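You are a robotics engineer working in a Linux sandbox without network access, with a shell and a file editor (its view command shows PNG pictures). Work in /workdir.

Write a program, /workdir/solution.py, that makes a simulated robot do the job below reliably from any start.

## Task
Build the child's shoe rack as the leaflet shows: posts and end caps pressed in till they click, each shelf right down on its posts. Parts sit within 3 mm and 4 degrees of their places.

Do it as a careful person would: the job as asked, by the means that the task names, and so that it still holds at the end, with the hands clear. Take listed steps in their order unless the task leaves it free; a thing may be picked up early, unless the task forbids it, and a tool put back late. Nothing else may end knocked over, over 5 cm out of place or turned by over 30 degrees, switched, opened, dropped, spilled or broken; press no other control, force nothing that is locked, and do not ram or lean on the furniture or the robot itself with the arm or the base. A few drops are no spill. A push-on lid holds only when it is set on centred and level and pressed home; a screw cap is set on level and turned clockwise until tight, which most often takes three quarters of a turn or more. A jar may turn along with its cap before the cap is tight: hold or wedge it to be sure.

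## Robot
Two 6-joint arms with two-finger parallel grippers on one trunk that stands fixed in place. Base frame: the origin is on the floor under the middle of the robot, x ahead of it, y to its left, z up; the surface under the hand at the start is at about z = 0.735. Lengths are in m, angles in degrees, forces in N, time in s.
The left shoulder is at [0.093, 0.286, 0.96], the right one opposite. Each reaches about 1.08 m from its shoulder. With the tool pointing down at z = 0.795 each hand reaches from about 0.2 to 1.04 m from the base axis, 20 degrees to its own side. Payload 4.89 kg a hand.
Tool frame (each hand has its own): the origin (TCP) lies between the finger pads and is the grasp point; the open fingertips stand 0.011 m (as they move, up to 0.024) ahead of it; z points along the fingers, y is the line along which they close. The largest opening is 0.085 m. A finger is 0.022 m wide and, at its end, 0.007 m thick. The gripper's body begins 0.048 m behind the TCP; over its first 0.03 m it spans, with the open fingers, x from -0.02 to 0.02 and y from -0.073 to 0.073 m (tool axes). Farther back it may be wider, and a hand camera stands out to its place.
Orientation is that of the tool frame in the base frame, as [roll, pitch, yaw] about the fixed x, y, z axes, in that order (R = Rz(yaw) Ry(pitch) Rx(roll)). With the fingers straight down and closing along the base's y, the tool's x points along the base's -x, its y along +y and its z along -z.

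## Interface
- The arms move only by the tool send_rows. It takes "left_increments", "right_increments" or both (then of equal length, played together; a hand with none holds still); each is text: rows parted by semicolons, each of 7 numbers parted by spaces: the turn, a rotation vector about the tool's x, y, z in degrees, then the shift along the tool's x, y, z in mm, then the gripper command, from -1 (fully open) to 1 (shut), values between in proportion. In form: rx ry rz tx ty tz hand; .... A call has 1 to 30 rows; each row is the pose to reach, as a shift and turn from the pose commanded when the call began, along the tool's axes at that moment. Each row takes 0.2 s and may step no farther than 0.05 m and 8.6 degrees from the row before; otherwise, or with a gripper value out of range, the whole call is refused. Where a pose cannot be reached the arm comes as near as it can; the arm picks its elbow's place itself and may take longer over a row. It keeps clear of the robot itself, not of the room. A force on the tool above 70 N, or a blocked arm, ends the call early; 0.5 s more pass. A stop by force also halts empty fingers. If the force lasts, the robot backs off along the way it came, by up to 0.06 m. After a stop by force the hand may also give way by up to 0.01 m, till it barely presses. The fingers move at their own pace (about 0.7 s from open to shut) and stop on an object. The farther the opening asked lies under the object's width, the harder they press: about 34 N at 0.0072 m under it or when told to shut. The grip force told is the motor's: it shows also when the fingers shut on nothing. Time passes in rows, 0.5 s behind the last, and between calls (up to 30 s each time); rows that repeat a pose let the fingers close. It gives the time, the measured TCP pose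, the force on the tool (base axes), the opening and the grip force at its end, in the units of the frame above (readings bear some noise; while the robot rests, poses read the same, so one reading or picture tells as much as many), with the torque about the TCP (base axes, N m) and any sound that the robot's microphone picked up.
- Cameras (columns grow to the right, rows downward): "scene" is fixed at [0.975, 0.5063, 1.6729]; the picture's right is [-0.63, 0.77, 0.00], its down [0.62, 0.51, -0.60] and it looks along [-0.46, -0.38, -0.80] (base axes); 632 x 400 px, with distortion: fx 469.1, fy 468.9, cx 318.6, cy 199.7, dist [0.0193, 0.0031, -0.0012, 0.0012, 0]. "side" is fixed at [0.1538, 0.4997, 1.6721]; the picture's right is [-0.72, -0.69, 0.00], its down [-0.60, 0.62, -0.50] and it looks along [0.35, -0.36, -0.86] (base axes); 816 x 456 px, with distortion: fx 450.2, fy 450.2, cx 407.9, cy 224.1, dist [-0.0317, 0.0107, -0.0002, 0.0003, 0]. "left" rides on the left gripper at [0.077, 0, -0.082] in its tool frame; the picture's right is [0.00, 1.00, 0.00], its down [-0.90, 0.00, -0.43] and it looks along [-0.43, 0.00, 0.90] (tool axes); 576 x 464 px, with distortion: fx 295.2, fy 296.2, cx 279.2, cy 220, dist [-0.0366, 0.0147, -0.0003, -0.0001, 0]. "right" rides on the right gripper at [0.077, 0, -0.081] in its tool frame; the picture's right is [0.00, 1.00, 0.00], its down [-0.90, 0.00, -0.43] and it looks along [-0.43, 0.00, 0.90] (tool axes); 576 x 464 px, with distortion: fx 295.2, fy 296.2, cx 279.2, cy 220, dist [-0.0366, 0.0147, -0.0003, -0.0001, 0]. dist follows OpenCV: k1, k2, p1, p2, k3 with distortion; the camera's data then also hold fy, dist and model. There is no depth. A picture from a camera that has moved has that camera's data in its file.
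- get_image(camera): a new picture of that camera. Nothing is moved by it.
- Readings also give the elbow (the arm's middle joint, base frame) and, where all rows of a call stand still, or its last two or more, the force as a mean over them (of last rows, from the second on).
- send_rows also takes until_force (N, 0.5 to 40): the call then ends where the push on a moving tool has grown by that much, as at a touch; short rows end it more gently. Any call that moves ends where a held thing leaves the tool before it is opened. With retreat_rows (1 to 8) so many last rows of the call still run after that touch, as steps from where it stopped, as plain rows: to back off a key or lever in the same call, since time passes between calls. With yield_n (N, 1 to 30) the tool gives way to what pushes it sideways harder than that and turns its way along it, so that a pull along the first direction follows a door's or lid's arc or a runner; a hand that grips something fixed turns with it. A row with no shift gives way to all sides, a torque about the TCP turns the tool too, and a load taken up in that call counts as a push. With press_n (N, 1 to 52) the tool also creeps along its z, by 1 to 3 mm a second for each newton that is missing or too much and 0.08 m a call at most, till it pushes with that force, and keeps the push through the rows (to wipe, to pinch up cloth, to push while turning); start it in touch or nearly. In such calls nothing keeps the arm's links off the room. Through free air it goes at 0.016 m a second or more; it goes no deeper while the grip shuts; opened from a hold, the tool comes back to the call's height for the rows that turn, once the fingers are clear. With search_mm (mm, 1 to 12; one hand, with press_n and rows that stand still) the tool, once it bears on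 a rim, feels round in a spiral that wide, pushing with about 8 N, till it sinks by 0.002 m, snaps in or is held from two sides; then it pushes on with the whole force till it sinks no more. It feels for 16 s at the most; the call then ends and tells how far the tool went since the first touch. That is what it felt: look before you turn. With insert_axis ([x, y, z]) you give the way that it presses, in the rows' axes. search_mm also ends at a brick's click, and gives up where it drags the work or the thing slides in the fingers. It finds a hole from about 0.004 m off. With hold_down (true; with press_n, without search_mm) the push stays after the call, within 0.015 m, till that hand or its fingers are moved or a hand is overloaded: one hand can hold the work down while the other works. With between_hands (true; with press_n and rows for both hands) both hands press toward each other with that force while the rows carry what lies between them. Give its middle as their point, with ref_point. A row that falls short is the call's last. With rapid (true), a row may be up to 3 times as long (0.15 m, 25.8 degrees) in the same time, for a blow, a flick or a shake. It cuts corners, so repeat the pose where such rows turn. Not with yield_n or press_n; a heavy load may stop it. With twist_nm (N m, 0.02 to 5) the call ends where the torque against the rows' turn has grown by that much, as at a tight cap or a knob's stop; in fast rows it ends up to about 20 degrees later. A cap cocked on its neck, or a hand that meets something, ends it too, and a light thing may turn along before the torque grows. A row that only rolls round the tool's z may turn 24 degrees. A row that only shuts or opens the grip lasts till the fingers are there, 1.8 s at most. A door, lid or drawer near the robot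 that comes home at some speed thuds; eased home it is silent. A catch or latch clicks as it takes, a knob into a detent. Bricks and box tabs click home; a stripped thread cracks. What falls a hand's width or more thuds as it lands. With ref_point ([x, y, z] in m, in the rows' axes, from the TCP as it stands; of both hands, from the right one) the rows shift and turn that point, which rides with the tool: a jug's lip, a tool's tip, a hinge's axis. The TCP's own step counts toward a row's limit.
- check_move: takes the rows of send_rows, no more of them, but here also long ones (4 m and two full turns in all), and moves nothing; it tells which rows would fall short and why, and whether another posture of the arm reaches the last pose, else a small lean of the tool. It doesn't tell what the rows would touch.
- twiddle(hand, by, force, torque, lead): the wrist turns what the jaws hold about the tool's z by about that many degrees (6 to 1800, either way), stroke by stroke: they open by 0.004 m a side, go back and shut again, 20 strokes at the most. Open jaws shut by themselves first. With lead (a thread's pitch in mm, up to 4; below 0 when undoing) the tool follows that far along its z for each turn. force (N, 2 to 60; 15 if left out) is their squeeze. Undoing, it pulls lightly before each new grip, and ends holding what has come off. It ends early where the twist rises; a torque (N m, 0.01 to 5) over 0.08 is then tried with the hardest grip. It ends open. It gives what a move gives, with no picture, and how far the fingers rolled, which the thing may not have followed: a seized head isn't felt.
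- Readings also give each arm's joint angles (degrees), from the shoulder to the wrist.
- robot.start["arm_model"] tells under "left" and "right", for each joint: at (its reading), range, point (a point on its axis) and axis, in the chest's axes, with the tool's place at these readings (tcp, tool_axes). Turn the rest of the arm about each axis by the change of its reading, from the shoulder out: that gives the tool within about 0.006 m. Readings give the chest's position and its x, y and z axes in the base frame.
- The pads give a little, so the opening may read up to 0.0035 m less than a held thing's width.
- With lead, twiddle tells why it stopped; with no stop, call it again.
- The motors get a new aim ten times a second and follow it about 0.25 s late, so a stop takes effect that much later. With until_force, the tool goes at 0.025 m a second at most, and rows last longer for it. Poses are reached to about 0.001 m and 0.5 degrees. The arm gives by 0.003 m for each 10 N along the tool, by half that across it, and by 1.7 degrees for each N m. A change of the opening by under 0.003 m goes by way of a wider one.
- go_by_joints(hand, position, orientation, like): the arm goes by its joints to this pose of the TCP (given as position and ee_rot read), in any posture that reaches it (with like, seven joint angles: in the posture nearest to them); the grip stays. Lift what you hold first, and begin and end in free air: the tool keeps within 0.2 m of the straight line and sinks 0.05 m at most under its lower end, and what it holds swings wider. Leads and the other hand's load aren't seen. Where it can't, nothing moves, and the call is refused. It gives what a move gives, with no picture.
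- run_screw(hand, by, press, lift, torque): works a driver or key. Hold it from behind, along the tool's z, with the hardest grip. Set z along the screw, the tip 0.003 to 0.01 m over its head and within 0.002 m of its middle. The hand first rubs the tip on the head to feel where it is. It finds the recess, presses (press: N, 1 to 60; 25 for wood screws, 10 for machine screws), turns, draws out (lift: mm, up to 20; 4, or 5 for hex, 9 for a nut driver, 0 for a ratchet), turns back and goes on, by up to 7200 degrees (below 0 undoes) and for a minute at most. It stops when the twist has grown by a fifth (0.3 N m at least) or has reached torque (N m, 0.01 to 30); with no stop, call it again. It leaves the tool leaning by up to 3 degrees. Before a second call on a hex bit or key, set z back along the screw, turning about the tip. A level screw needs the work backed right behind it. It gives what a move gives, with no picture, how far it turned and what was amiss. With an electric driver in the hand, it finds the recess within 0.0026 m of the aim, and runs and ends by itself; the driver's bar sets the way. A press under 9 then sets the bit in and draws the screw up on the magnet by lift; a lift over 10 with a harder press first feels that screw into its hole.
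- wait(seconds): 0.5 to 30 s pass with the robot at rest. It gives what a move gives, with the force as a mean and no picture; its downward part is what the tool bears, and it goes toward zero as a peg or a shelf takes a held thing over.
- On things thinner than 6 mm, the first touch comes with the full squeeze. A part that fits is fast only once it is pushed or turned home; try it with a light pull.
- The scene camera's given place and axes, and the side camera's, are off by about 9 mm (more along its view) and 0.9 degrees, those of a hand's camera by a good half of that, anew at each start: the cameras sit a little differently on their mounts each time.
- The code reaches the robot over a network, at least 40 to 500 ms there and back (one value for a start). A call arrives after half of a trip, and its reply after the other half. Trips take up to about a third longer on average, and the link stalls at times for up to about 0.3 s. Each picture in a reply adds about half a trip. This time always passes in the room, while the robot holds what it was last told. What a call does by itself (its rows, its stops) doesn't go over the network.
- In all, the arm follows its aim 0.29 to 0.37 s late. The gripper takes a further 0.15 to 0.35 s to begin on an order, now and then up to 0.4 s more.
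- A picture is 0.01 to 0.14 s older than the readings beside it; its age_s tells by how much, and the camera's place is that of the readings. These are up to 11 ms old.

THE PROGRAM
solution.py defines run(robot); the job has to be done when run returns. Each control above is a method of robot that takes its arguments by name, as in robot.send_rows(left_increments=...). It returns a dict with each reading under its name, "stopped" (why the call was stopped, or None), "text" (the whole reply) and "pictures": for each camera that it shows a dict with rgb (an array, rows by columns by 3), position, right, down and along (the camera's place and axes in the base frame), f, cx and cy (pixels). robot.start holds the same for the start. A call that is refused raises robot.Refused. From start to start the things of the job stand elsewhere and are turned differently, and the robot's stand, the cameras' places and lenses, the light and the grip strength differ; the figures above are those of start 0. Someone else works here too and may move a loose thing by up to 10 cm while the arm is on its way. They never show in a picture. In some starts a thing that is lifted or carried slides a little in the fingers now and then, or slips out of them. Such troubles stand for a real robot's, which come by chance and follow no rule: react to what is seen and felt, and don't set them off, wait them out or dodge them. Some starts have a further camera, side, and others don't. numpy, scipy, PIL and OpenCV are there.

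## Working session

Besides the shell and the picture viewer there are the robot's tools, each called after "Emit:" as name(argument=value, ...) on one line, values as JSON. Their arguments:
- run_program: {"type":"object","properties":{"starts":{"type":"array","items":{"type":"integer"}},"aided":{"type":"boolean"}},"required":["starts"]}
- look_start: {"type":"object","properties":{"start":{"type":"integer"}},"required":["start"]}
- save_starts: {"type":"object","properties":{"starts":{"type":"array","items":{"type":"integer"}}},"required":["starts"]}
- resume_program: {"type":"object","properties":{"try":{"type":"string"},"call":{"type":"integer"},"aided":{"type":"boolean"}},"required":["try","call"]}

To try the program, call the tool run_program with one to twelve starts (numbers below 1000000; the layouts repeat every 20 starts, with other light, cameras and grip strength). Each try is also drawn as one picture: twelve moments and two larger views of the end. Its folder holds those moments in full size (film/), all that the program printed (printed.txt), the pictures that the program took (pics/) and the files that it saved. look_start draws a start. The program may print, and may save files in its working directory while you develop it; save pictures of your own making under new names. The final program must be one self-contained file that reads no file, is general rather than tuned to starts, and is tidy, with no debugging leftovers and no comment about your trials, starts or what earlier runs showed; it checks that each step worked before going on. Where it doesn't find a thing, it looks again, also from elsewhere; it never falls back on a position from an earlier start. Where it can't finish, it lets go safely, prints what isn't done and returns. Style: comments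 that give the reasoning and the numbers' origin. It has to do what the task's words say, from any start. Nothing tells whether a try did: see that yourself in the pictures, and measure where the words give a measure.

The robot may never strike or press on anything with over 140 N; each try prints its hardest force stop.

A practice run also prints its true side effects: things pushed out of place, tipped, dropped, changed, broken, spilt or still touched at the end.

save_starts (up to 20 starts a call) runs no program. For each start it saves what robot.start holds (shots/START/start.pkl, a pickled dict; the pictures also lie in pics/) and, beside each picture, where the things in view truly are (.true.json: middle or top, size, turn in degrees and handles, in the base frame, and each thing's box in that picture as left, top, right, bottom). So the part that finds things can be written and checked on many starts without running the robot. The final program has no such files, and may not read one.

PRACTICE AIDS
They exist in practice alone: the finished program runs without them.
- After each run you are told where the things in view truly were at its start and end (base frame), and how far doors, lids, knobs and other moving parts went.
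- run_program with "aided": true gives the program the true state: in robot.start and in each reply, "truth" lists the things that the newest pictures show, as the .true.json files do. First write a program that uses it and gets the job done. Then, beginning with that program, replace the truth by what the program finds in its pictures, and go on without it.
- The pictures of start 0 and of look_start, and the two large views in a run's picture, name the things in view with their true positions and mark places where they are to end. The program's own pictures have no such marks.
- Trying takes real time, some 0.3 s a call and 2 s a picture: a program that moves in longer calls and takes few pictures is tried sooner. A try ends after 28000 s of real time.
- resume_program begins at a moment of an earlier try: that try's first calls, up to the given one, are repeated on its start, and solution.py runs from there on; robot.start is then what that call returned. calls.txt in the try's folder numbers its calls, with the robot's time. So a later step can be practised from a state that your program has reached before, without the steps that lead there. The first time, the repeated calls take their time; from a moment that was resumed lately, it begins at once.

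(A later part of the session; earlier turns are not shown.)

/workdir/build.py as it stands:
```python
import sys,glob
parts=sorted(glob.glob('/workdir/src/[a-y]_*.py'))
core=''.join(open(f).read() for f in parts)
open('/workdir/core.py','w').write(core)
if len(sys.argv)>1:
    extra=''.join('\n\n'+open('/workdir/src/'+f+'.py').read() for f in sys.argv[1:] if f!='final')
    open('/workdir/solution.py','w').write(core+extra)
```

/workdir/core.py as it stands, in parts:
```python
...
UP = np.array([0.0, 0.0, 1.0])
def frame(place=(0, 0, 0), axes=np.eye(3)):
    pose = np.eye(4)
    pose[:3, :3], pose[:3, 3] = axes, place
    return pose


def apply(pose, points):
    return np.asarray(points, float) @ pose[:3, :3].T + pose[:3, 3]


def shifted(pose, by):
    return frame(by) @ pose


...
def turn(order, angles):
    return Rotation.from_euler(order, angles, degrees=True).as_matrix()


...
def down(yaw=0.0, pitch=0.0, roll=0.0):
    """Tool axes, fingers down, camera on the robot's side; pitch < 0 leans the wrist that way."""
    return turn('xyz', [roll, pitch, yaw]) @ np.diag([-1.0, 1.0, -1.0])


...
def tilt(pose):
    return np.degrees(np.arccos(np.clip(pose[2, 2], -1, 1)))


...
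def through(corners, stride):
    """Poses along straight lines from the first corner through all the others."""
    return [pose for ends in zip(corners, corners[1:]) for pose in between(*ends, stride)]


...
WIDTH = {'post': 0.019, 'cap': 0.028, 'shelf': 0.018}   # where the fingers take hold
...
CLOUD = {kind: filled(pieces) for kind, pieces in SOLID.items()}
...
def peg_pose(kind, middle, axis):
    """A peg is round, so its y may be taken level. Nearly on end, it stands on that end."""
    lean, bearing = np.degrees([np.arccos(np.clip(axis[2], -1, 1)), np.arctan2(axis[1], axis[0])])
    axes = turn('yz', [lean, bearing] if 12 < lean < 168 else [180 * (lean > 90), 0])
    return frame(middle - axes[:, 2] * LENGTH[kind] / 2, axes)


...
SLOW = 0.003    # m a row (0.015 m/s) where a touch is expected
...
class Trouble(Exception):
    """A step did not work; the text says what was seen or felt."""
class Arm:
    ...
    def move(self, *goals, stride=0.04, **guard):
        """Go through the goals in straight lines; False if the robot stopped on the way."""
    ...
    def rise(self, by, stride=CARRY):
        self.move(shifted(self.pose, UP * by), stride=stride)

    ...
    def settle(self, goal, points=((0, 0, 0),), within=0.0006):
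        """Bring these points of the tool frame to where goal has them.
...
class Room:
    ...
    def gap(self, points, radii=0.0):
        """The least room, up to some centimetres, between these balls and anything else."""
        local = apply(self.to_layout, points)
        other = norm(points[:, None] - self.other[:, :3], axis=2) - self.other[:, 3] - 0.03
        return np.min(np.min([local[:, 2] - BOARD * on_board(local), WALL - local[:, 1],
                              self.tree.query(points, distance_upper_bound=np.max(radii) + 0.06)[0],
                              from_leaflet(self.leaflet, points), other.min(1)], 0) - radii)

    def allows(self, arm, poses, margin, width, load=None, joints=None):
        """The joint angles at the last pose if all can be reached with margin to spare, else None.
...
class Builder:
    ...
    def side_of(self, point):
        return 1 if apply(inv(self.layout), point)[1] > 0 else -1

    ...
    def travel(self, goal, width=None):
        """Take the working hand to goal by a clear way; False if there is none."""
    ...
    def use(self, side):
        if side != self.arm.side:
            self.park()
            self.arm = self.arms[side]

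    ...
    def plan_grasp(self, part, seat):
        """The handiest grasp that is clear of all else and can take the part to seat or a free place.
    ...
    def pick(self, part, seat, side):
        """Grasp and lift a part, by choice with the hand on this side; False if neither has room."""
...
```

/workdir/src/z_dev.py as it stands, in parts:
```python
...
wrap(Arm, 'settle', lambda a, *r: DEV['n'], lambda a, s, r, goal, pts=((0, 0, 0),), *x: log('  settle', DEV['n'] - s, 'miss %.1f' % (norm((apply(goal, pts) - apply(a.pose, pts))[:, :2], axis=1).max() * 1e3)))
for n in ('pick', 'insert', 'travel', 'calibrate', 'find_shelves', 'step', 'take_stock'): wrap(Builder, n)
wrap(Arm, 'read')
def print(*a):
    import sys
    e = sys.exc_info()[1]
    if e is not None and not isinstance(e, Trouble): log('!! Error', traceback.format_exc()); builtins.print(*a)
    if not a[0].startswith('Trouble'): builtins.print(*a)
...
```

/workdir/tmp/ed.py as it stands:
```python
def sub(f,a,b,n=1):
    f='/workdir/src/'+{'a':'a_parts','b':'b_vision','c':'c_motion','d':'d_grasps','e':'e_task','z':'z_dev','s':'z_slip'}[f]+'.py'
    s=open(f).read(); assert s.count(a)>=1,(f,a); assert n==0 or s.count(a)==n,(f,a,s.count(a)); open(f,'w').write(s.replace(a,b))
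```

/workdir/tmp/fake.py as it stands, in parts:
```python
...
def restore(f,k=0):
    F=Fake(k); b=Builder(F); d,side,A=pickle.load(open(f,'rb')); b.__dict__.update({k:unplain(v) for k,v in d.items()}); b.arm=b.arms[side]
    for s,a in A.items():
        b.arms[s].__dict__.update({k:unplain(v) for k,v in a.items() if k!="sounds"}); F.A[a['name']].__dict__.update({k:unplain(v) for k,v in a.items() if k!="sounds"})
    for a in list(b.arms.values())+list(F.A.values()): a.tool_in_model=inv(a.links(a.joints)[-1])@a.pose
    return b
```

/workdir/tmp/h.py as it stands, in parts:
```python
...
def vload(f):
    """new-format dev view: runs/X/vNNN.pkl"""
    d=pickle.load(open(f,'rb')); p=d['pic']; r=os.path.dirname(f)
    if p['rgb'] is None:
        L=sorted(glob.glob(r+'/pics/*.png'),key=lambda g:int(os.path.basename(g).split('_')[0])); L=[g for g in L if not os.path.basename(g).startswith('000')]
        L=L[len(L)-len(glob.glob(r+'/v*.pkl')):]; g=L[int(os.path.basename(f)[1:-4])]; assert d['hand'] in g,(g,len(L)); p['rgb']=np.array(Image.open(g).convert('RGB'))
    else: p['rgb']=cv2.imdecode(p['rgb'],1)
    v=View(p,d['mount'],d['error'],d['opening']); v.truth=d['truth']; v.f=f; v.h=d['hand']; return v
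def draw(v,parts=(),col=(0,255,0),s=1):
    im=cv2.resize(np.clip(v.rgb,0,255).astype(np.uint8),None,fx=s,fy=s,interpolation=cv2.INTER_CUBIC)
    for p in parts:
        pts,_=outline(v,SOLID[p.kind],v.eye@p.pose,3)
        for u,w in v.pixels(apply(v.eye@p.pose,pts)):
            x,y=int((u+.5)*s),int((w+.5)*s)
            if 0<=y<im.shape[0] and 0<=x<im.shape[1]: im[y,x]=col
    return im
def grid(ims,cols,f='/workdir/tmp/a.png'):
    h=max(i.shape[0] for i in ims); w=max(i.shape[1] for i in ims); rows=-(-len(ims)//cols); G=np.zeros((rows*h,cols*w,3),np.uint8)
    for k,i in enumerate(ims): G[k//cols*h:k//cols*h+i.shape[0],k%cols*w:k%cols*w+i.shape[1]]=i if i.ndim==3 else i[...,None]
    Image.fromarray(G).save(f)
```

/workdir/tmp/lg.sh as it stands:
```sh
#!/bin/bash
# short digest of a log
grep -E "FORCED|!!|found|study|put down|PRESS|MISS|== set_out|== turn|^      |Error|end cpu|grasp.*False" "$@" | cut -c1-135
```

```bash
cd /workdir && tmp/lg.sh runs/026_start10/log.txt | head -14; grep -n "CAP\|FORCED" runs/030_start26/log.txt | cut -c1-150; cat tmp/t41.py; cat src/z_scatter.py
```

```text
  63.7 #42   found p18 cpu 7 missing 0 0
  89.6 #52 FORCED post [  95.5 -159.1   68.9]
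 117.5 #71   found p28 cpu 8 missing 0 0 
      post [ 549.4 -160.5  814.1] yaw 0.0 tilt 0.0 vs truth [0.4 1.5 1.1] tilt 0
 146.5 #84 FORCED post [ 101.7 -121.9   55.2]
 175.9 #103   found p39 cpu 10 missing 0 0 
      post [ 476.8 -104.8  770.1] yaw 2.7 tilt 76.3 vs truth [-0.2  1.2  2.1] tilt 103
 175.9 #103 == set_out level 0 0
 198.2 #112   study p43 post [ 479.3 -104.2  766.7] yaw 2.8 tilt 77.9 vs truth [ 2.3  1.8 -1.3] tilt 103
 198.2 #112   grasp right False cpu 6.1
 208.5 #113   grasp left False cpu 6.2
 208.5 #113 !! set_out: there is no room to grasp the post (pic 43, share 0.28)
 239.8 #130   found p51 cpu 9 missing 0 0 
      post [ 478.3 -105.3  772.1] yaw 3.0 tilt 77.7 vs truth [1.3 0.7 4.1] tilt 103
128: 350.5 #237 FORCED cap [  82.6 -141.   347.3]
134: 378.5 #252 FORCED cap [ -43.  -166.3  323.7]
140: 408.1 #268 FORCED cap [ 79.3 155.4 335.6]
146: 432.7 #281 FORCED cap [-77.9 121.3 354.5]
149: 484.9 #324 CAP [ 33.5 234.   22.7] tilt 180 views 89 93 base 0.59 0.321 0.758
150: 500.4 #332 CAP [ 78.2 154.9  22.7] tilt 0 views 93 97 base 0.633 0.241 0.758
151: 517.6 #341 CAP [  60.6 -159.5   20.7] tilt 74 views 97 101 base 0.609 -0.073 0.756
152: 530.3 #349 CAP [  29.9 -270.2   20.7] tilt 74 views 101 105 base 0.576 -0.183 0.756
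# scattered caps: detection in the surveys, close study, grasp planning
from fake import *
import re
def views(run,ks): return [vload('runs/%s/v%03d.pkl'%(run,k)) for k in ks]
for run in sys.argv[1:]:
    L=open('runs/%s/log.txt'%run).read(); n=int(re.search(r'#(\d+) == scattered',L)[1]); k1=int(re.search(r'surveyed (\d+)',L)[1])
    b=restore('runs/%s/s%03d.pkl'%(run,n)); V=views(run,range(k1-15,k1+1)); t0=time.time()
    T=[(np.array(m[4].split(),float),int(m[1]),int(m[2]),int(m[3])) for m in re.finditer(r'CAP .* tilt (\d+) views (\d+) (\d+) base (.*)',L)]
    b.first_views=views(run,[6,7,8,9,15,16,17,18]) if run>'030' else []
    for W in (V[:8],V):
        b.loose=[]; b.find_pegs(W,0)
        print(run,len(W),['%d/%d e%d'%(t,tilt(p.pose),norm(p.middle-c)*1e3) if norm(p.middle-c)<.03 else 'MISS' for c,t,_,_ in T for p in [min(b.loose,key=lambda p:norm(p.middle-c))]],'false',sum(min(norm(p.middle-c[0]) for c in T)>.03 for p in b.loose))
        if not b.missing('cap'): break
    for c,t,k0,k2 in T:
        p=min(b.loose,key=lambda p:norm(p.middle-c))
        if norm(p.middle-c)>.03 or k2-k0<2: continue
        share,cap=b.cap_at(views(run,range(k0,k2)),p.middle+p.pose[:3,2]*.003,p); p.pose=cap.pose; b.use(b.side_of(p.middle))
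        seat=shifted([b.peg_at(2,k) for k in range(4) if b.side_of(b.peg_at(2,k).middle)==b.arm.side][0].pose,UP*.005)
        r=None if p.fallen else b.plan_grasp(p,seat); r2=r or b.plan_grasp(p,None)
        print('    ',(apply(inv(b.rack),c)*1e3).round(),'study %.2f t%d/%d e%.1f'%(share,t,tilt(p.pose),norm(p.middle-c)*1e3),'direct' if r else 'set out' if r2 else 'NO GRASP', r2 and round(180-tilt(r2[0])),flush=True)
# practice: drop all four caps on the high part of the way, then photograph them (after z_slip)
import os
CHANCE.update(post=0, cap=0, shelf=0)
class Done(Exception): pass
_inward = Builder.carry_inward
def inward(self, side):
    _inward(self, side); r = np.random.default_rng(list(os.urandom(4))); SL['left'] = r.uniform(0.08, 0.42)
Builder.carry_inward = inward
_step = Builder.step
def step(self):
    if self.level < 2: return _step(self)
    for k, cap in enumerate(sorted(self.spare('cap'), key=lambda c: c.middle[1])):
        side = -1 if k < 2 else 1; socket = [self.peg_at(2, c) for c in range(4) if self.side_of(self.peg_at(2, c).middle) == side][k % 2]
        was = cap.pose
        try:
            if self.pick(cap, socket.pose, side): self.carry_inward(side); self.insert(lambda: socket.pose)
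        except Trouble: self.stand_clear()
        cap.pose = was
    self.loose = []; save(self, 'scattered'); T = []
    def note():
        T.extend(t for t in DEV['truth'] or [] if 'cap' in t['name'] and all(norm(np.subtract(t['centre'], u['centre'])) > .01 for u in T))
    for lookouts in LOOKOUTS:
        for side in (self.arm.side, -self.arm.side):
            self.use(side)
            for x, y in lookouts: self.look_down_at(apply(self.layout, (x, y * side, 0)), 0.52); note()
    log('surveyed', DEV['pic'])
    for t in sorted(T, key=lambda t: -self.arm.side * t['centre'][1]):
        p = np.array(t['centre']); k = DEV['pic']
        if p[2] > .7:
            try: self.use(self.side_of(p)); self.look_round(p, (0.22, 0.32, 0.42))
            except Trouble: pass
        log('CAP', apply(inv(self.layout), p) * 1e3, 'tilt', t['tilt'], 'views', k + 1, DEV['pic'] + 1, 'base', *p)
    self.setbacks = 99
Builder.step = step
```

```bash
cd /workdir && cat > tmp/t57.py <<'EOF'
from fake import *
b=restore('runs/026_start10/s103.pkl',10); p=[q for q in b.loose if q.fallen][0]
ims=[draw(vload('runs/026_start10/v%03d.pkl'%k),[p]) for k in (40,41,42,43)]
grid([cv2.resize(i,None,fx=.8,fy=.8) for i in ims],2)
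print(apply(inv(b.rack),apply(p.pose,[UP*0,UP*.14]))*1e3)
EOF
tmp/r tmp/t57.py
```

```text
[[ -43.68 -104.71   -9.01]
 [  92.19  -98.6    24.22]]
```

View /workdir/tmp/a.png

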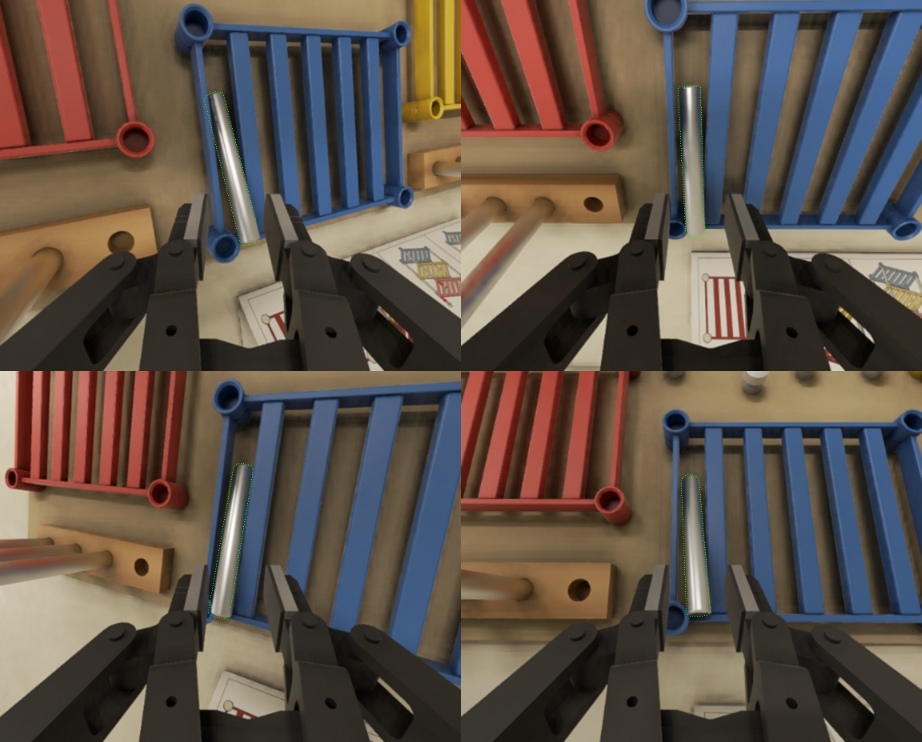

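```bash
cd /workdir && cat > tmp/e7.py <<'EOF'
from ed import sub
sub('d','''itertools.product((0.12, 0.1, 0.075), (0.008, 0.018, 0.0225))''','''itertools.product((0.13, 0.12, 0.11, 0.095, 0.075), (0.008, 0.018, 0.0225))''')
sub('e','''        tries = [(0.0012, wide)] if stray else [(0.005, wide), (0.003, wide), (0.0005, wide)]
        for margin, width in tries + [(0.0002, min(wide, WIDTH[part.kind] + 0.007))]:
''','''        narrow = min(wide, WIDTH[part.kind] + 0.007)
        tries = [(0.005, wide), (0.003, wide), (0.0005, wide), (0.0002, narrow)]
        if stray:   # at last the fingertips may touch something: they go down softly
            tries = [(0.0012, wide), (0.0002, narrow), (-0.0015, narrow)]
        for margin, width in tries:
''')
sub('e','''        if not self.pick(part, None, self.arm.side):
            raise Trouble(f'there is no room to grasp the {part.name}')
''','''        if not self.pick(part, None, self.arm.side):
            return self.roll_aside(part)
''')
sub('e','''    # ---- the steps
''','''    def roll_aside(self, part):
        """Draw a part away from what leaves no room for a finger, with the shut fingertips on its top.

        A peg rolls half as far as the tips go, and they are 0.022 wide: so a stroke is short.
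        """
        self.use(self.side_of(part.middle))
        arm, room, cloud = self.arm, self.room(part), apply(part.pose, CLOUD[part.kind])
        top = cloud[cloud[:, 2] > cloud[:, 2].max() - 0.0015].mean(0)
        # The room is measured a little higher up, or the board under it would be the nearest thing.
        bearings = sorted(range(0, 360, 30), key=lambda bearing: -room.gap(cloud + turn('z', bearing) @ (0.008, 0, 0.02)))
        for bearing, behind, roll, flip in itertools.product(bearings[:4], (0.006, 0.002, -0.003), (0, 20, -20, 40, -40), (0, 180)):
            axes, way = down((bearing + flip + 180) % 360 - 180, 0, roll), turn('z', bearing)[:, 0]
            start = frame(top - way * behind - axes @ (0, -0.007 * np.sign(axes[2, 1].round(3)), 0.0244), axes)
            stroke = way * 2 * (behind + 0.008)
            corners = [shifted(start, by) for by in (UP * 0.02, UP * 0, stroke, stroke + UP * 0.02)]
            if room.allows(arm, through(corners, 0.01), 0.0005, 0) is not None and self.travel(corners[0], 0):
                arm.settle(corners[0], within=0.001)
                arm.move(shifted(start, -UP * 0.006), stride=SLOW, until_force=3)
                arm.move(shifted(arm.pose, stroke - UP * 0.001), stride=SLOW)
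                arm.rise(0.02, SLOW * 2)
                part.pose = shifted(part.pose, stroke / 2)
                return
        raise Trouble(f'there is no room to get at the {part.name}')

    # ---- the steps
''')
EOF
tmp/r tmp/e7.py; sed -i "s/for n in ('pick', 'insert',/wrap(Builder, 'roll_aside', lambda b, p: p.middle, lambda b, s, r, p: log('  ROLL', (p.middle - s) * 1e3, b.arm.name, say(p)))\nfor n in ('pick', 'insert',/" src/z_dev.py; sed -i 's/|PRESS|/|PRESS|ROLL|/' tmp/lg.sh; python3 build.py z_dev; cat > tmp/t58.py <<'EOF'
from fake import *
for s in (103,130):
  b=restore('runs/026_start10/s%d.pkl'%s,10); p=[q for q in b.loose if q.fallen][0]
  if s==103: p.pose=peg_pose('post',np.array([479.3,-104.2,766.7])/1e3,turn('yz',[77.9,2.8])[:,2])
  t=time.time(); r=b.plan_grasp(p,None); print(r and (r[0][:3,3]*1e3,180-tilt(r[0]),len(r[1]),r[2]),time.time()-t)
EOF
tmp/r tmp/t58.py; grep -n "== " runs/030_start26/log.txt | tail -2; tail -2 runs/030_start26/calls.txt; ls runs/026_start10/s1*.pkl
```

```text
(array([-21.14,   0.  , 127.7 ]), np.float64(70.0), 4, 0.026) 8.258924722671509
(array([-21.14,   0.  , 117.7 ]), np.float64(70.0), 4, 0.036) 0.6234562397003174
109: 289.7 #202 == fit_shelf level 1 8
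147: 434.0 #282 == scattered level 2 8
350 532.6 s send_rows
351 534.4 s send_rows
runs/026_start10/s1002.pkl
runs/026_start10/s103.pkl
runs/026_start10/s1036.pkl
runs/026_start10/s113.pkl
runs/026_start10/s130.pkl
runs/026_start10/s144.pkl
runs/026_start10/s153.pkl
runs/026_start10/s170.pkl
runs/026_start10/s179.pkl
runs/026_start10/s196.pkl
```

```bash
cd /workdir && ls && wc -l src/*.py && cat build.py
```

```text
aided1.py
ba0.py
build.py
core.py
lib0.py
mont.py
pics
runs
shots
solution.py
src
start0
tmp
   220 src/a_parts.py
   433 src/b_vision.py
   216 src/c_motion.py
    89 src/d_grasps.py
   858 src/e_task.py
     3 src/z_cal.py
    86 src/z_dev.py
    24 src/z_drop.py
    10 src/z_high.py
    18 src/z_resume.py
    34 src/z_scatter.py
     3 src/z_shelves.py
    29 src/z_slip.py
     7 src/z_stop.py
  2030 total
import sys,glob
parts=sorted(glob.glob('/workdir/src/[a-y]_*.py'))
core=''.join(open(f).read() for f in parts)
open('/workdir/core.py','w').write(core)
if len(sys.argv)>1:
    extra=''.join('\n\n'+open('/workdir/src/'+f+'.py').read() for f in sys.argv[1:] if f!='final')
    open('/workdir/solution.py','w').write(core+extra)
```

```bash
cd /workdir && cat src/a_parts.py src/c_motion.py
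```

```text
"""Build the child's shoe rack: blue shelf, four posts, yellow shelf, four posts,
red shelf, four end caps, in the order that the leaflet shows.

Everything is measured with the hand cameras, by laying the outlines of the parts'
models on the edges in the pictures. Each part is looked at before it is grasped,
again in the fingers, and again over its place; a click, the depth reached and a
last look tell whether it is home. A part that has fallen is searched for, set
upright and fitted like any other.

Lengths are in m, angles in degrees, forces in N. A pose is a 4 x 4 matrix.
"""
import copy
import itertools

import cv2
import numpy as np
from numpy.linalg import inv, norm
from scipy.ndimage import map_coordinates
from scipy.spatial import ConvexHull, cKDTree
from scipy.spatial.distance import cdist
from scipy.spatial.transform import Rotation

# ------------------------------------------------------------------ poses

UP = np.array([0.0, 0.0, 1.0])


def frame(place=(0, 0, 0), axes=np.eye(3)):
    pose = np.eye(4)
    pose[:3, :3], pose[:3, 3] = axes, place
    return pose


def apply(pose, points):
    return np.asarray(points, float) @ pose[:3, :3].T + pose[:3, 3]


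def shifted(pose, by):
    return frame(by) @ pose


def twist(six):
    """The pose for a shift and a rotation vector (in radians)."""
    return frame(six[:3], cv2.Rodrigues(np.array(six[3:6], float))[0])


def turn(order, angles):
    return Rotation.from_euler(order, angles, degrees=True).as_matrix()


def rotvec(axes):
    return Rotation.from_matrix(axes).as_rotvec()


def down(yaw=0.0, pitch=0.0, roll=0.0):
    """Tool axes, fingers down, camera on the robot's side; pitch < 0 leans the wrist that way."""
    return turn('xyz', [roll, pitch, yaw]) @ np.diag([-1.0, 1.0, -1.0])


def swing(start, end):
    """The shortest rotation that takes one unit vector to another."""
    axis = np.cross(start, end)
    angle = np.arctan2(norm(axis), np.dot(start, end))
    return Rotation.from_rotvec(axis / max(norm(axis), 1e-12) * angle).as_matrix()


def tilt(pose):
    return np.degrees(np.arccos(np.clip(pose[2, 2], -1, 1)))


def heading(pose):
    return np.degrees(np.arctan2(pose[1, 0], pose[0, 0]))


def levelled(pose):
    """A shelf's pose made level; it is the same after half a turn, so its x is taken to point ahead."""
    return frame(pose[:3, 3], turn('z', (heading(pose) + 90) % 180 - 90))


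def between(start, end, stride, angle=7.5):
    """Poses after start, up to end, at most stride and angle apart (a row may turn 8.6)."""
    shift, spin = end[:3, 3] - start[:3, 3], rotvec(start[:3, :3].T @ end[:3, :3])
    count = int(max(norm(shift) / stride, np.degrees(norm(spin)) / angle)) + 1
    return [shifted(start @ twist([0, 0, 0, *spin * k / count]), shift * k / count)
            for k in range(1, count + 1)]


def through(corners, stride):
    """Poses along straight lines from the first corner through all the others."""
    return [pose for ends in zip(corners, corners[1:]) for pose in between(*ends, stride)]


# ------------------------------------------------------------------ the parts
# Sizes are those of the kit, measured from calibrated pictures. A shelf's origin is
# its middle, with x along the slats; that of a peg (post or cap) is the middle of
# its foot, with z along it.

TABLE = 0.735                 # given as approximate; the true height is measured
BOARD = 0.008                 # thickness of the work board that the kit lies on
SHELVES = ('blue', 'yellow', 'red')   # bottom to top, as on the leaflet
PEGS = ('post', 'post', 'cap')        # what goes into the sockets of each
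CORNERS = [np.array([x, y, 0.0]) for x in (0.096, -0.096) for y in (-0.121, 0.121)]
RIM = 0.018                   # a socket's mouth above and below the shelf's middle
DEPTH = 0.016                 # how far a peg goes into a socket
SLAT_TOP = 0.0113
SLAT_PITCH = 0.041
COUNT = {'post': 8, 'cap': 4}
LENGTH = {'post': 0.14, 'cap': 0.0295}
WIDTH = {'post': 0.019, 'cap': 0.028, 'shelf': 0.018}   # where the fingers take hold
STOREY = LENGTH['post'] + 2 * (RIM - DEPTH)
BLOCK_FLOOR = 0.004           # a post in its wooden block stands this far above the board


def lathe(profile, at=(0, 0, 0)):
    """Corners of a body of revolution with a profile of (radius, height) pairs."""
    angle = np.linspace(0, 2 * np.pi, 32, endpoint=False)
    return np.vstack([np.c_[r * np.cos(angle), r * np.sin(angle), np.full(32, z)]
                      for r, z in profile]) + at


def bar(middle, half, bevel=0.001):
    """Corners of a box with bevelled edges."""
    signs = np.array(list(itertools.product((-1, 1), repeat=3)))
    return np.vstack([middle + signs * (half - bevel * (1 - axis)) for axis in np.eye(3)])


# Each solid is a list of convex pieces.
SOLID = {
    'shelf': [bar((0, SLAT_PITCH * k, 0.0062), (0.096, 0.0089, 0.0051)) for k in range(-2, 3)]
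    + [bar((0.096 * s, 0, 0.0032), (0.0029, 0.110, 0.0096)) for s in (-1, 1)]
    + [bar((0, 0.121 * s, 0.0032), (0.085, 0.0029, 0.0096)) for s in (-1, 1)]
    + [lathe([(0.0128, -RIM), (0.0138, -0.017), (0.0138, 0.017), (0.0128, RIM)], corner)
       for corner in CORNERS],
    'post': [lathe([(0.008, 0), (0.0095, 0.0015), (0.0095, 0.1385), (0.008, 0.14)])],
    'cap': [lathe([(0.0085, 0), (0.0095, 0.001), (0.0095, 0.0155)]),
            lathe([(0.014, 0.0155), (0.014, 0.0256), (0.010, 0.0295)])],
    'block': [bar((0, 0, 0.011), (0.025, 0.105, 0.011))],
}
# The leaflet is an A3 card that leans back by 28.5 degrees; its origin is the middle of its foot.
CARD = [np.array([(x, y, z) for x, z in ((0, 0.002), (0.142, 0.263)) for y in (-0.21, 0.21)])]
BORES = [lathe([(0.0098, 0.0155)], corner) for corner in CORNERS]   # below the chamfer
POST_TOP = [lathe([(0.0078, 0.14)])]                                # the tube's dark inside


def filled(pieces, spacing=0.004):
    """Points that fill a solid, for the checks of clearance."""
    points = []
    for piece in pieces:
        grid = np.array(list(itertools.product(*[
            np.linspace(low, high, int((high - low) / spacing) + 2)
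            for low, high in zip(piece.min(0), piece.max(0))])))
        faces = ConvexHull(piece).equations
        points.append(grid[(grid @ faces[:, :3].T + faces[:, 3]).max(1) < 0.001])
    return np.vstack(points)


CLOUD = {kind: filled(pieces) for kind, pieces in SOLID.items()}


class Part:
    """A post, cap, shelf (named by its colour) or block, and where it is believed to be."""

    def __init__(self, name, pose):
        self.name, self.pose = name, pose
        self.kind = 'shelf' if name in SHELVES else name

    @property
    def middle(self):
        return apply(self.pose, UP * LENGTH.get(self.kind, 0) / 2)

    @property
    def fallen(self):
        return tilt(self.pose) > (2 if self.kind == 'shelf' else 12)

    @property
    def overturned(self):
        return tilt(self.pose) > {'shelf': 90, 'cap': 135}.get(self.kind, 180)


def solids(parts):
    return [apply(part.pose, piece) for part in parts for piece in SOLID[part.kind]]


def peg_pose(kind, middle, axis):
    """A peg is round, so its y may be taken level. Nearly on end, it stands on that end."""
    lean, bearing = np.degrees([np.arccos(np.clip(axis[2], -1, 1)), np.arctan2(axis[1], axis[0])])
    axes = turn('yz', [lean, bearing] if 12 < lean < 168 else [180 * (lean > 90), 0])
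    return frame(middle - axes[:, 2] * LENGTH[kind] / 2, axes)


def finger_balls(opening):
    """Balls (x, y, z, radius) in the tool frame that cover the fingers and their links.

    A fingertip rides on a link 0.05715 long, so it moves ahead as the grip closes:
    from 0.011 to 0.024 before the TCP, as the robot's description says.
    """
    y = max(opening, 0) / 2
    z = np.sqrt(0.05715 ** 2 - (y - 0.0048) ** 2) - 0.0766
    swung = np.arcsin(0.0376 / 0.05715) - np.arcsin((y - 0.0048) / 0.05715) - 0.12
    knee = (0.0306 + 0.0317 * np.cos(swung), 0.0317 * np.sin(swung) - 0.083)
    links = [  # the two ends (y, z), half the thickness, half the width along x
        ((y + 0.0035, z + 0.041), (y + 0.0035, z + 0.008), 0.0035, 0.011),
        ((y + 0.008, z + 0.024), (y + 0.011, z + 0.002), 0.005, 0.008),
        ((y + 0.010, z), (y + 0.026, z - 0.0065), 0.007, 0.0135),
        ((y + 0.026, z - 0.0065), knee, 0.007, 0.0135),
        ((y + 0.008, z), (0.0127, -0.0766), 0.007, 0.0195),
        (knee, (0.0306, -0.083), 0.007, 0.0135),
        ((0.005, -0.059), (0.02, -0.059), 0.011, 0.022)]
    return np.array([
        (x, side * u, v, radius)
        for start, end, radius, half in links
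        for u, v in np.linspace(start, end, int(norm(np.subtract(start, end)) / radius / 1.2) + 2)
        for x in np.linspace(radius - half, half - radius, int(1.5 * (half / radius - 1)) + 2)
        for side in (-1, 1)])


# The rest of the hand, with about 0.005 to spare: its body up to the flange, the
# camera on its stalk, and the box opposite the camera.
HAND_BALLS = np.array([(0, 0, z, 0.046) for z in (-0.1, -0.13, -0.16, -0.19)] + [
    (0.08, 0, -0.095, 0.03), (0.05, 0, -0.11, 0.025), (-0.045, 0, -0.095, 0.03)])


# ------------------------------------------------------------------ moving

OPEN = 0.085
SLOW = 0.003    # m a row (0.015 m/s) where a touch is expected
CARRY = 0.02    # m a row (0.1 m/s) with a part in the fingers
WRIST = 0.242   # from the TCP back to where the last two joints' axes cross
# Degrees kept from the two ends of each joint's range; the third joint is fixed. The arm's model
# is good to 0.006, and an elbow bent by 25 degrees stays 0.02 short of the full reach.
JOINT_SPARE = np.array([(6, 6, 0, 23, 6, 6, 6), (-6, -6, 0, -6, -6, -6, -6)])


class Trouble(Exception):
    """A step did not work; the text says what was seen or felt."""


class Arm:
    """One arm with its camera, and the part (load) that it holds at the pose grip."""

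    def __init__(self, robot, name, sounds):
        self.robot, self.name, self.side = robot, name, 1 if name == 'left' else -1
        self.width, self.load, self.grip, self.sounds = OPEN, None, None, sounds
        self.model = {key: np.array(value, float) for key, value in robot.start['arm_model'][name].items()}
        self.chest = frame(robot.start['chest position'], np.array(robot.start['chest axes']).T)
        self.read(robot.start)
        self.mount = inv(self.pose) @ camera_pose(robot.start['pictures'][name])
        self.camera_error = np.zeros(6)

    def is_at(self, pose):
        self.pose = pose
        self.tool_in_model = inv(self.links(self.joints)[-1]) @ pose   # so that the model is exact right here

    def read(self, reply):
        self.joints = np.array(reply[self.name + '_joint angles'], float)
        self.is_at(frame(reply[self.name + '_position'], turn('xyz', reply[self.name + '_ee_rot'])))
        self.opening = reply[self.name + '_opening']
        self.sounds.append(str(reply.get('heard')))
        if self.load and self.opening < 0.012:   # every part is 0.018 or more across
            name, self.load = self.load.name, None
            raise Trouble(f'the {name} has left the fingers')

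    def look(self):
        reply = self.robot.get_image(camera=self.name)
        self.sounds.append(str(reply.get('heard')))
        view = View(reply['pictures'][self.name], self.mount, self.camera_error, self.opening)
        self.is_at(view.tool)   # newer and finer than the last reading
        return view

    def rows(self, poses):
        """Rows from the measured pose: the commanded one isn't told, and the two drift apart."""
        steps = [inv(self.pose) @ pose for pose in poses]
        return {self.name + '_increments': '; '.join(
            ' '.join('%.3f' % number for number in
                     (*np.degrees(rotvec(step[:3, :3])), *step[:3, 3] * 1000, 1 - 2 * self.width / OPEN))
            for step in steps)}

    def move(self, *goals, stride=0.04, **guard):
        """Go through the goals in straight lines; False if the robot stopped on the way."""
        poses = through((self.pose, *goals), stride)
        for first in range(0, len(poses), 30):
            reply = self.robot.send_rows(**self.rows(poses[first:first + 30]), **guard)
            self.read(reply)
            if reply['stopped']:
                return False
        return True

    def rise(self, by, stride=CARRY):
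        self.move(shifted(self.pose, UP * by), stride=stride)

    def set_fingers(self, width):
        self.width = width
        self.move(self.pose)

    def settle(self, goal, points=((0, 0, 0),), within=0.0006):
        """Bring these points of the tool frame to where goal has them.

        A move ends a millimetre and half a degree off, so what is left is asked for again.
        """
        for attempt in range(6):
            miss = apply(goal, points) - apply(self.pose, points)
            if norm(miss[:, :2], axis=1).max() < within and abs(miss[:, 2].mean()) < 0.0015:
                return
            with_turn = attempt == 0 or (len(points) > 1 and attempt < 3)
            self.move(goal if with_turn else shifted(self.pose, 0.8 * miss.mean(0)), stride=CARRY / 2)

    def links(self, joints):
        """For each joint, the pose that takes the arm's model to where that link now is."""
        poses = [self.chest]
        for angle, axis, point in zip(np.radians(joints - self.model['at']), self.model['axis'], self.model['point']):
            poses.append(poses[-1] @ frame(point) @ twist([0, 0, 0, *axis * angle]) @ frame(-point))
        return np.array(poses[1:])

    def joint_points(self, links):
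        return np.einsum('kij,kj->ki', links[:, :3, :3], self.model['point']) + links[:, :3, 3]

    def solve(self, goal, joints):
        """Joint angles for a pose, in the posture of the given ones; None if out of reach."""
        low, high = self.model['range'].T + JOINT_SPARE
        low, high = np.minimum(low, self.joints - 2), np.maximum(high, self.joints + 2)
        for _ in range(30):
            links = self.links(joints)
            tool = links[-1] @ self.tool_in_model
            miss = np.r_[goal[:3, 3] - tool[:3, 3], rotvec(goal[:3, :3] @ tool[:3, :3].T)]
            if norm(miss) < 0.002:
                return joints if np.all((joints >= low) & (joints <= high)) else None
            axes = np.einsum('kij,kj->ki', links[:, :3, :3], self.model['axis'])
            slopes = np.c_[np.cross(axes, tool[:3, 3] - self.joint_points(links)), axes]
            change = slopes @ np.linalg.solve(slopes.T @ slopes + 1e-4 * np.eye(6), miss)
            joints = joints + np.degrees(change) * min(1, 0.3 / abs(change).max())
        return None

    def body_balls(self, pose, joints):
        """Balls that cover the forearm, the wrist's housings and the hand without its fingers."""
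        elbow, first, second = self.joint_points(self.links(joints))[3:6]
        wrist = apply(pose, (0, 0, -WRIST))
        return np.vstack([np.c_[np.linspace(elbow, first, 6), np.full(6, 0.06)],
                          np.c_[[second, (first + second) / 2, (second + wrist) / 2, wrist], np.full(4, 0.065)],
                          np.c_[apply(pose, HAND_BALLS[:, :3]), HAND_BALLS[:, 3]]])


# The workplace, in the layout's frame: on the table, under the middle of the bottom
# shelf's place, x away from the robot.
BOARD_AREA = np.array([(-0.23, -0.45), (0.12, 0.45)])
BLOCKS_AHEAD = 0.073
LEAFLET_AHEAD = 0.184         # give or take some centimetres; it is measured
TABLE_EDGE = -0.25
WALL = 0.594                  # on the left
TALLEST = 0.35                # nothing is higher than the finished rack
STANDOFF = 0.05               # height over the grasp from which a part is looked at


def from_leaflet(leaflet, points):
    """Distance from a wedge that holds the card and the stand behind it."""
    x, y, z = apply(inv(leaflet), points).T
    return np.max([0.477 * z - 0.879 * x - 0.001, abs(y) - 0.225, z - 0.27], 0)


def on_board(points):
    return np.all((points[..., :2] > BOARD_AREA[0]) & (points[..., :2] < BOARD_AREA[1]), -1)


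class Room:
    """All that an arm must keep clear of: workplace, parts and the other arm."""

    def __init__(self, layout, leaflet, parts, other_arm):
        self.to_layout, self.leaflet = inv(layout), leaflet
        self.tree = cKDTree(np.vstack([np.zeros((1, 3))] + [apply(part.pose, CLOUD[part.kind]) for part in parts]),
                            balanced_tree=False)
        self.other = other_arm.body_balls(other_arm.pose, other_arm.joints)

    def gap(self, points, radii=0.0):
        """The least room, up to some centimetres, between these balls and anything else."""
        local = apply(self.to_layout, points)
        other = norm(points[:, None] - self.other[:, :3], axis=2) - self.other[:, 3] - 0.03
        return np.min(np.min([local[:, 2] - BOARD * on_board(local), WALL - local[:, 1],
                              self.tree.query(points, distance_upper_bound=np.max(radii) + 0.06)[0],
                              from_leaflet(self.leaflet, points), other.min(1)], 0) - radii)

    def allows(self, arm, poses, margin, width, load=None, joints=None):
        """The joint angles at the last pose if all can be reached with margin to spare, else None.

        load: points in the tool frame that are carried along.
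        """
        hand, joints = np.vstack([finger_balls(width), HAND_BALLS]), arm.joints if joints is None else joints
        for pose in poses:
            if self.gap(apply(pose, hand[:, :3]), hand[:, 3]) < margin:
                return None
            if load is not None and self.gap(apply(pose, load)) < margin:
                return None
        for pose in poses:
            joints = arm.solve(pose, joints)
            if joints is None:
                return None
            body = arm.body_balls(pose, joints)
            if self.gap(body[:, :3], body[:, 3]) < margin:
                return None
        return joints

    def way_out(self, balls, along):
        """Shifts that lead these balls from a narrow place up into the open, or None.

        Each step goes where there is most room; along is one more direction worth trying.
        """
        ways = np.array([UP, along] + [turn('yz', [lean, bearing])[:, 2]
                                       for lean in (25, 50, 80) for bearing in range(0, 360, 45)]) * 0.012
        shifts, needed = [np.zeros(3)], 5
        while balls[:, 2].min() + shifts[-1][2] < TABLE + TALLEST:
            gaps = [self.gap(balls[:, :3] + shifts[-1] + ways[0], balls[:, 3])]
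            if gaps[0] < 0.01:
                gaps += [self.gap(balls[:, :3] + shifts[-1] + way, balls[:, 3]) for way in ways[1:]]
                needed = max(needed, len(shifts) + 1)
            best = np.argmax(np.minimum(gaps, 0.01) + 0.15 * ways[:len(gaps), 2])
            if gaps[best] < min(0.0005 * len(shifts), 0.003) or len(shifts) > 50:
                return None
            shifts.append(shifts[-1] + ways[best])
        return (shifts + [shifts[-1] + UP * STANDOFF])[1:needed]

    def route(self, arm, goal, width):
        """Corners of the lowest roomy way to goal: up as far as needed, across, and down.

        Failing that, as next to the wall, the highest way that touches nothing.
        """
        load = slid = None
        if arm.load:   # on the way it may slide down in the fingers, by more than the margin
            cloud = CLOUD[arm.load.kind]
            load = apply(arm.grip, cloud[::max(1, len(cloud) // 300)])
            slid = np.vstack([load, load - 0.01 * arm.pose[2, :3]])
        lowest = min(arm.pose[2, 3], goal[2, 3])
        heights = np.arange(lowest, max(lowest + 0.01, TABLE + 0.56), 0.02)
        for height, margin in [(height, 0.015) for height in heights] + [(height, 0.003) for height in heights[::-3]]:
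            up, over = [shifted(pose, UP * max(0, height - pose[2, 3])) for pose in (arm.pose, goal)]
            joints = self.allows(arm, [up] + between(up, over, 0.025), margin, width, slid)
            if joints is not None and self.allows(arm, between(over, goal, 0.02), 0.0, width, load, joints) is not None:
                return [corner for corner, end in ((up, arm.pose), (over, goal)) if corner[2, 3] > end[2, 3]] + [goal]
        return None
```

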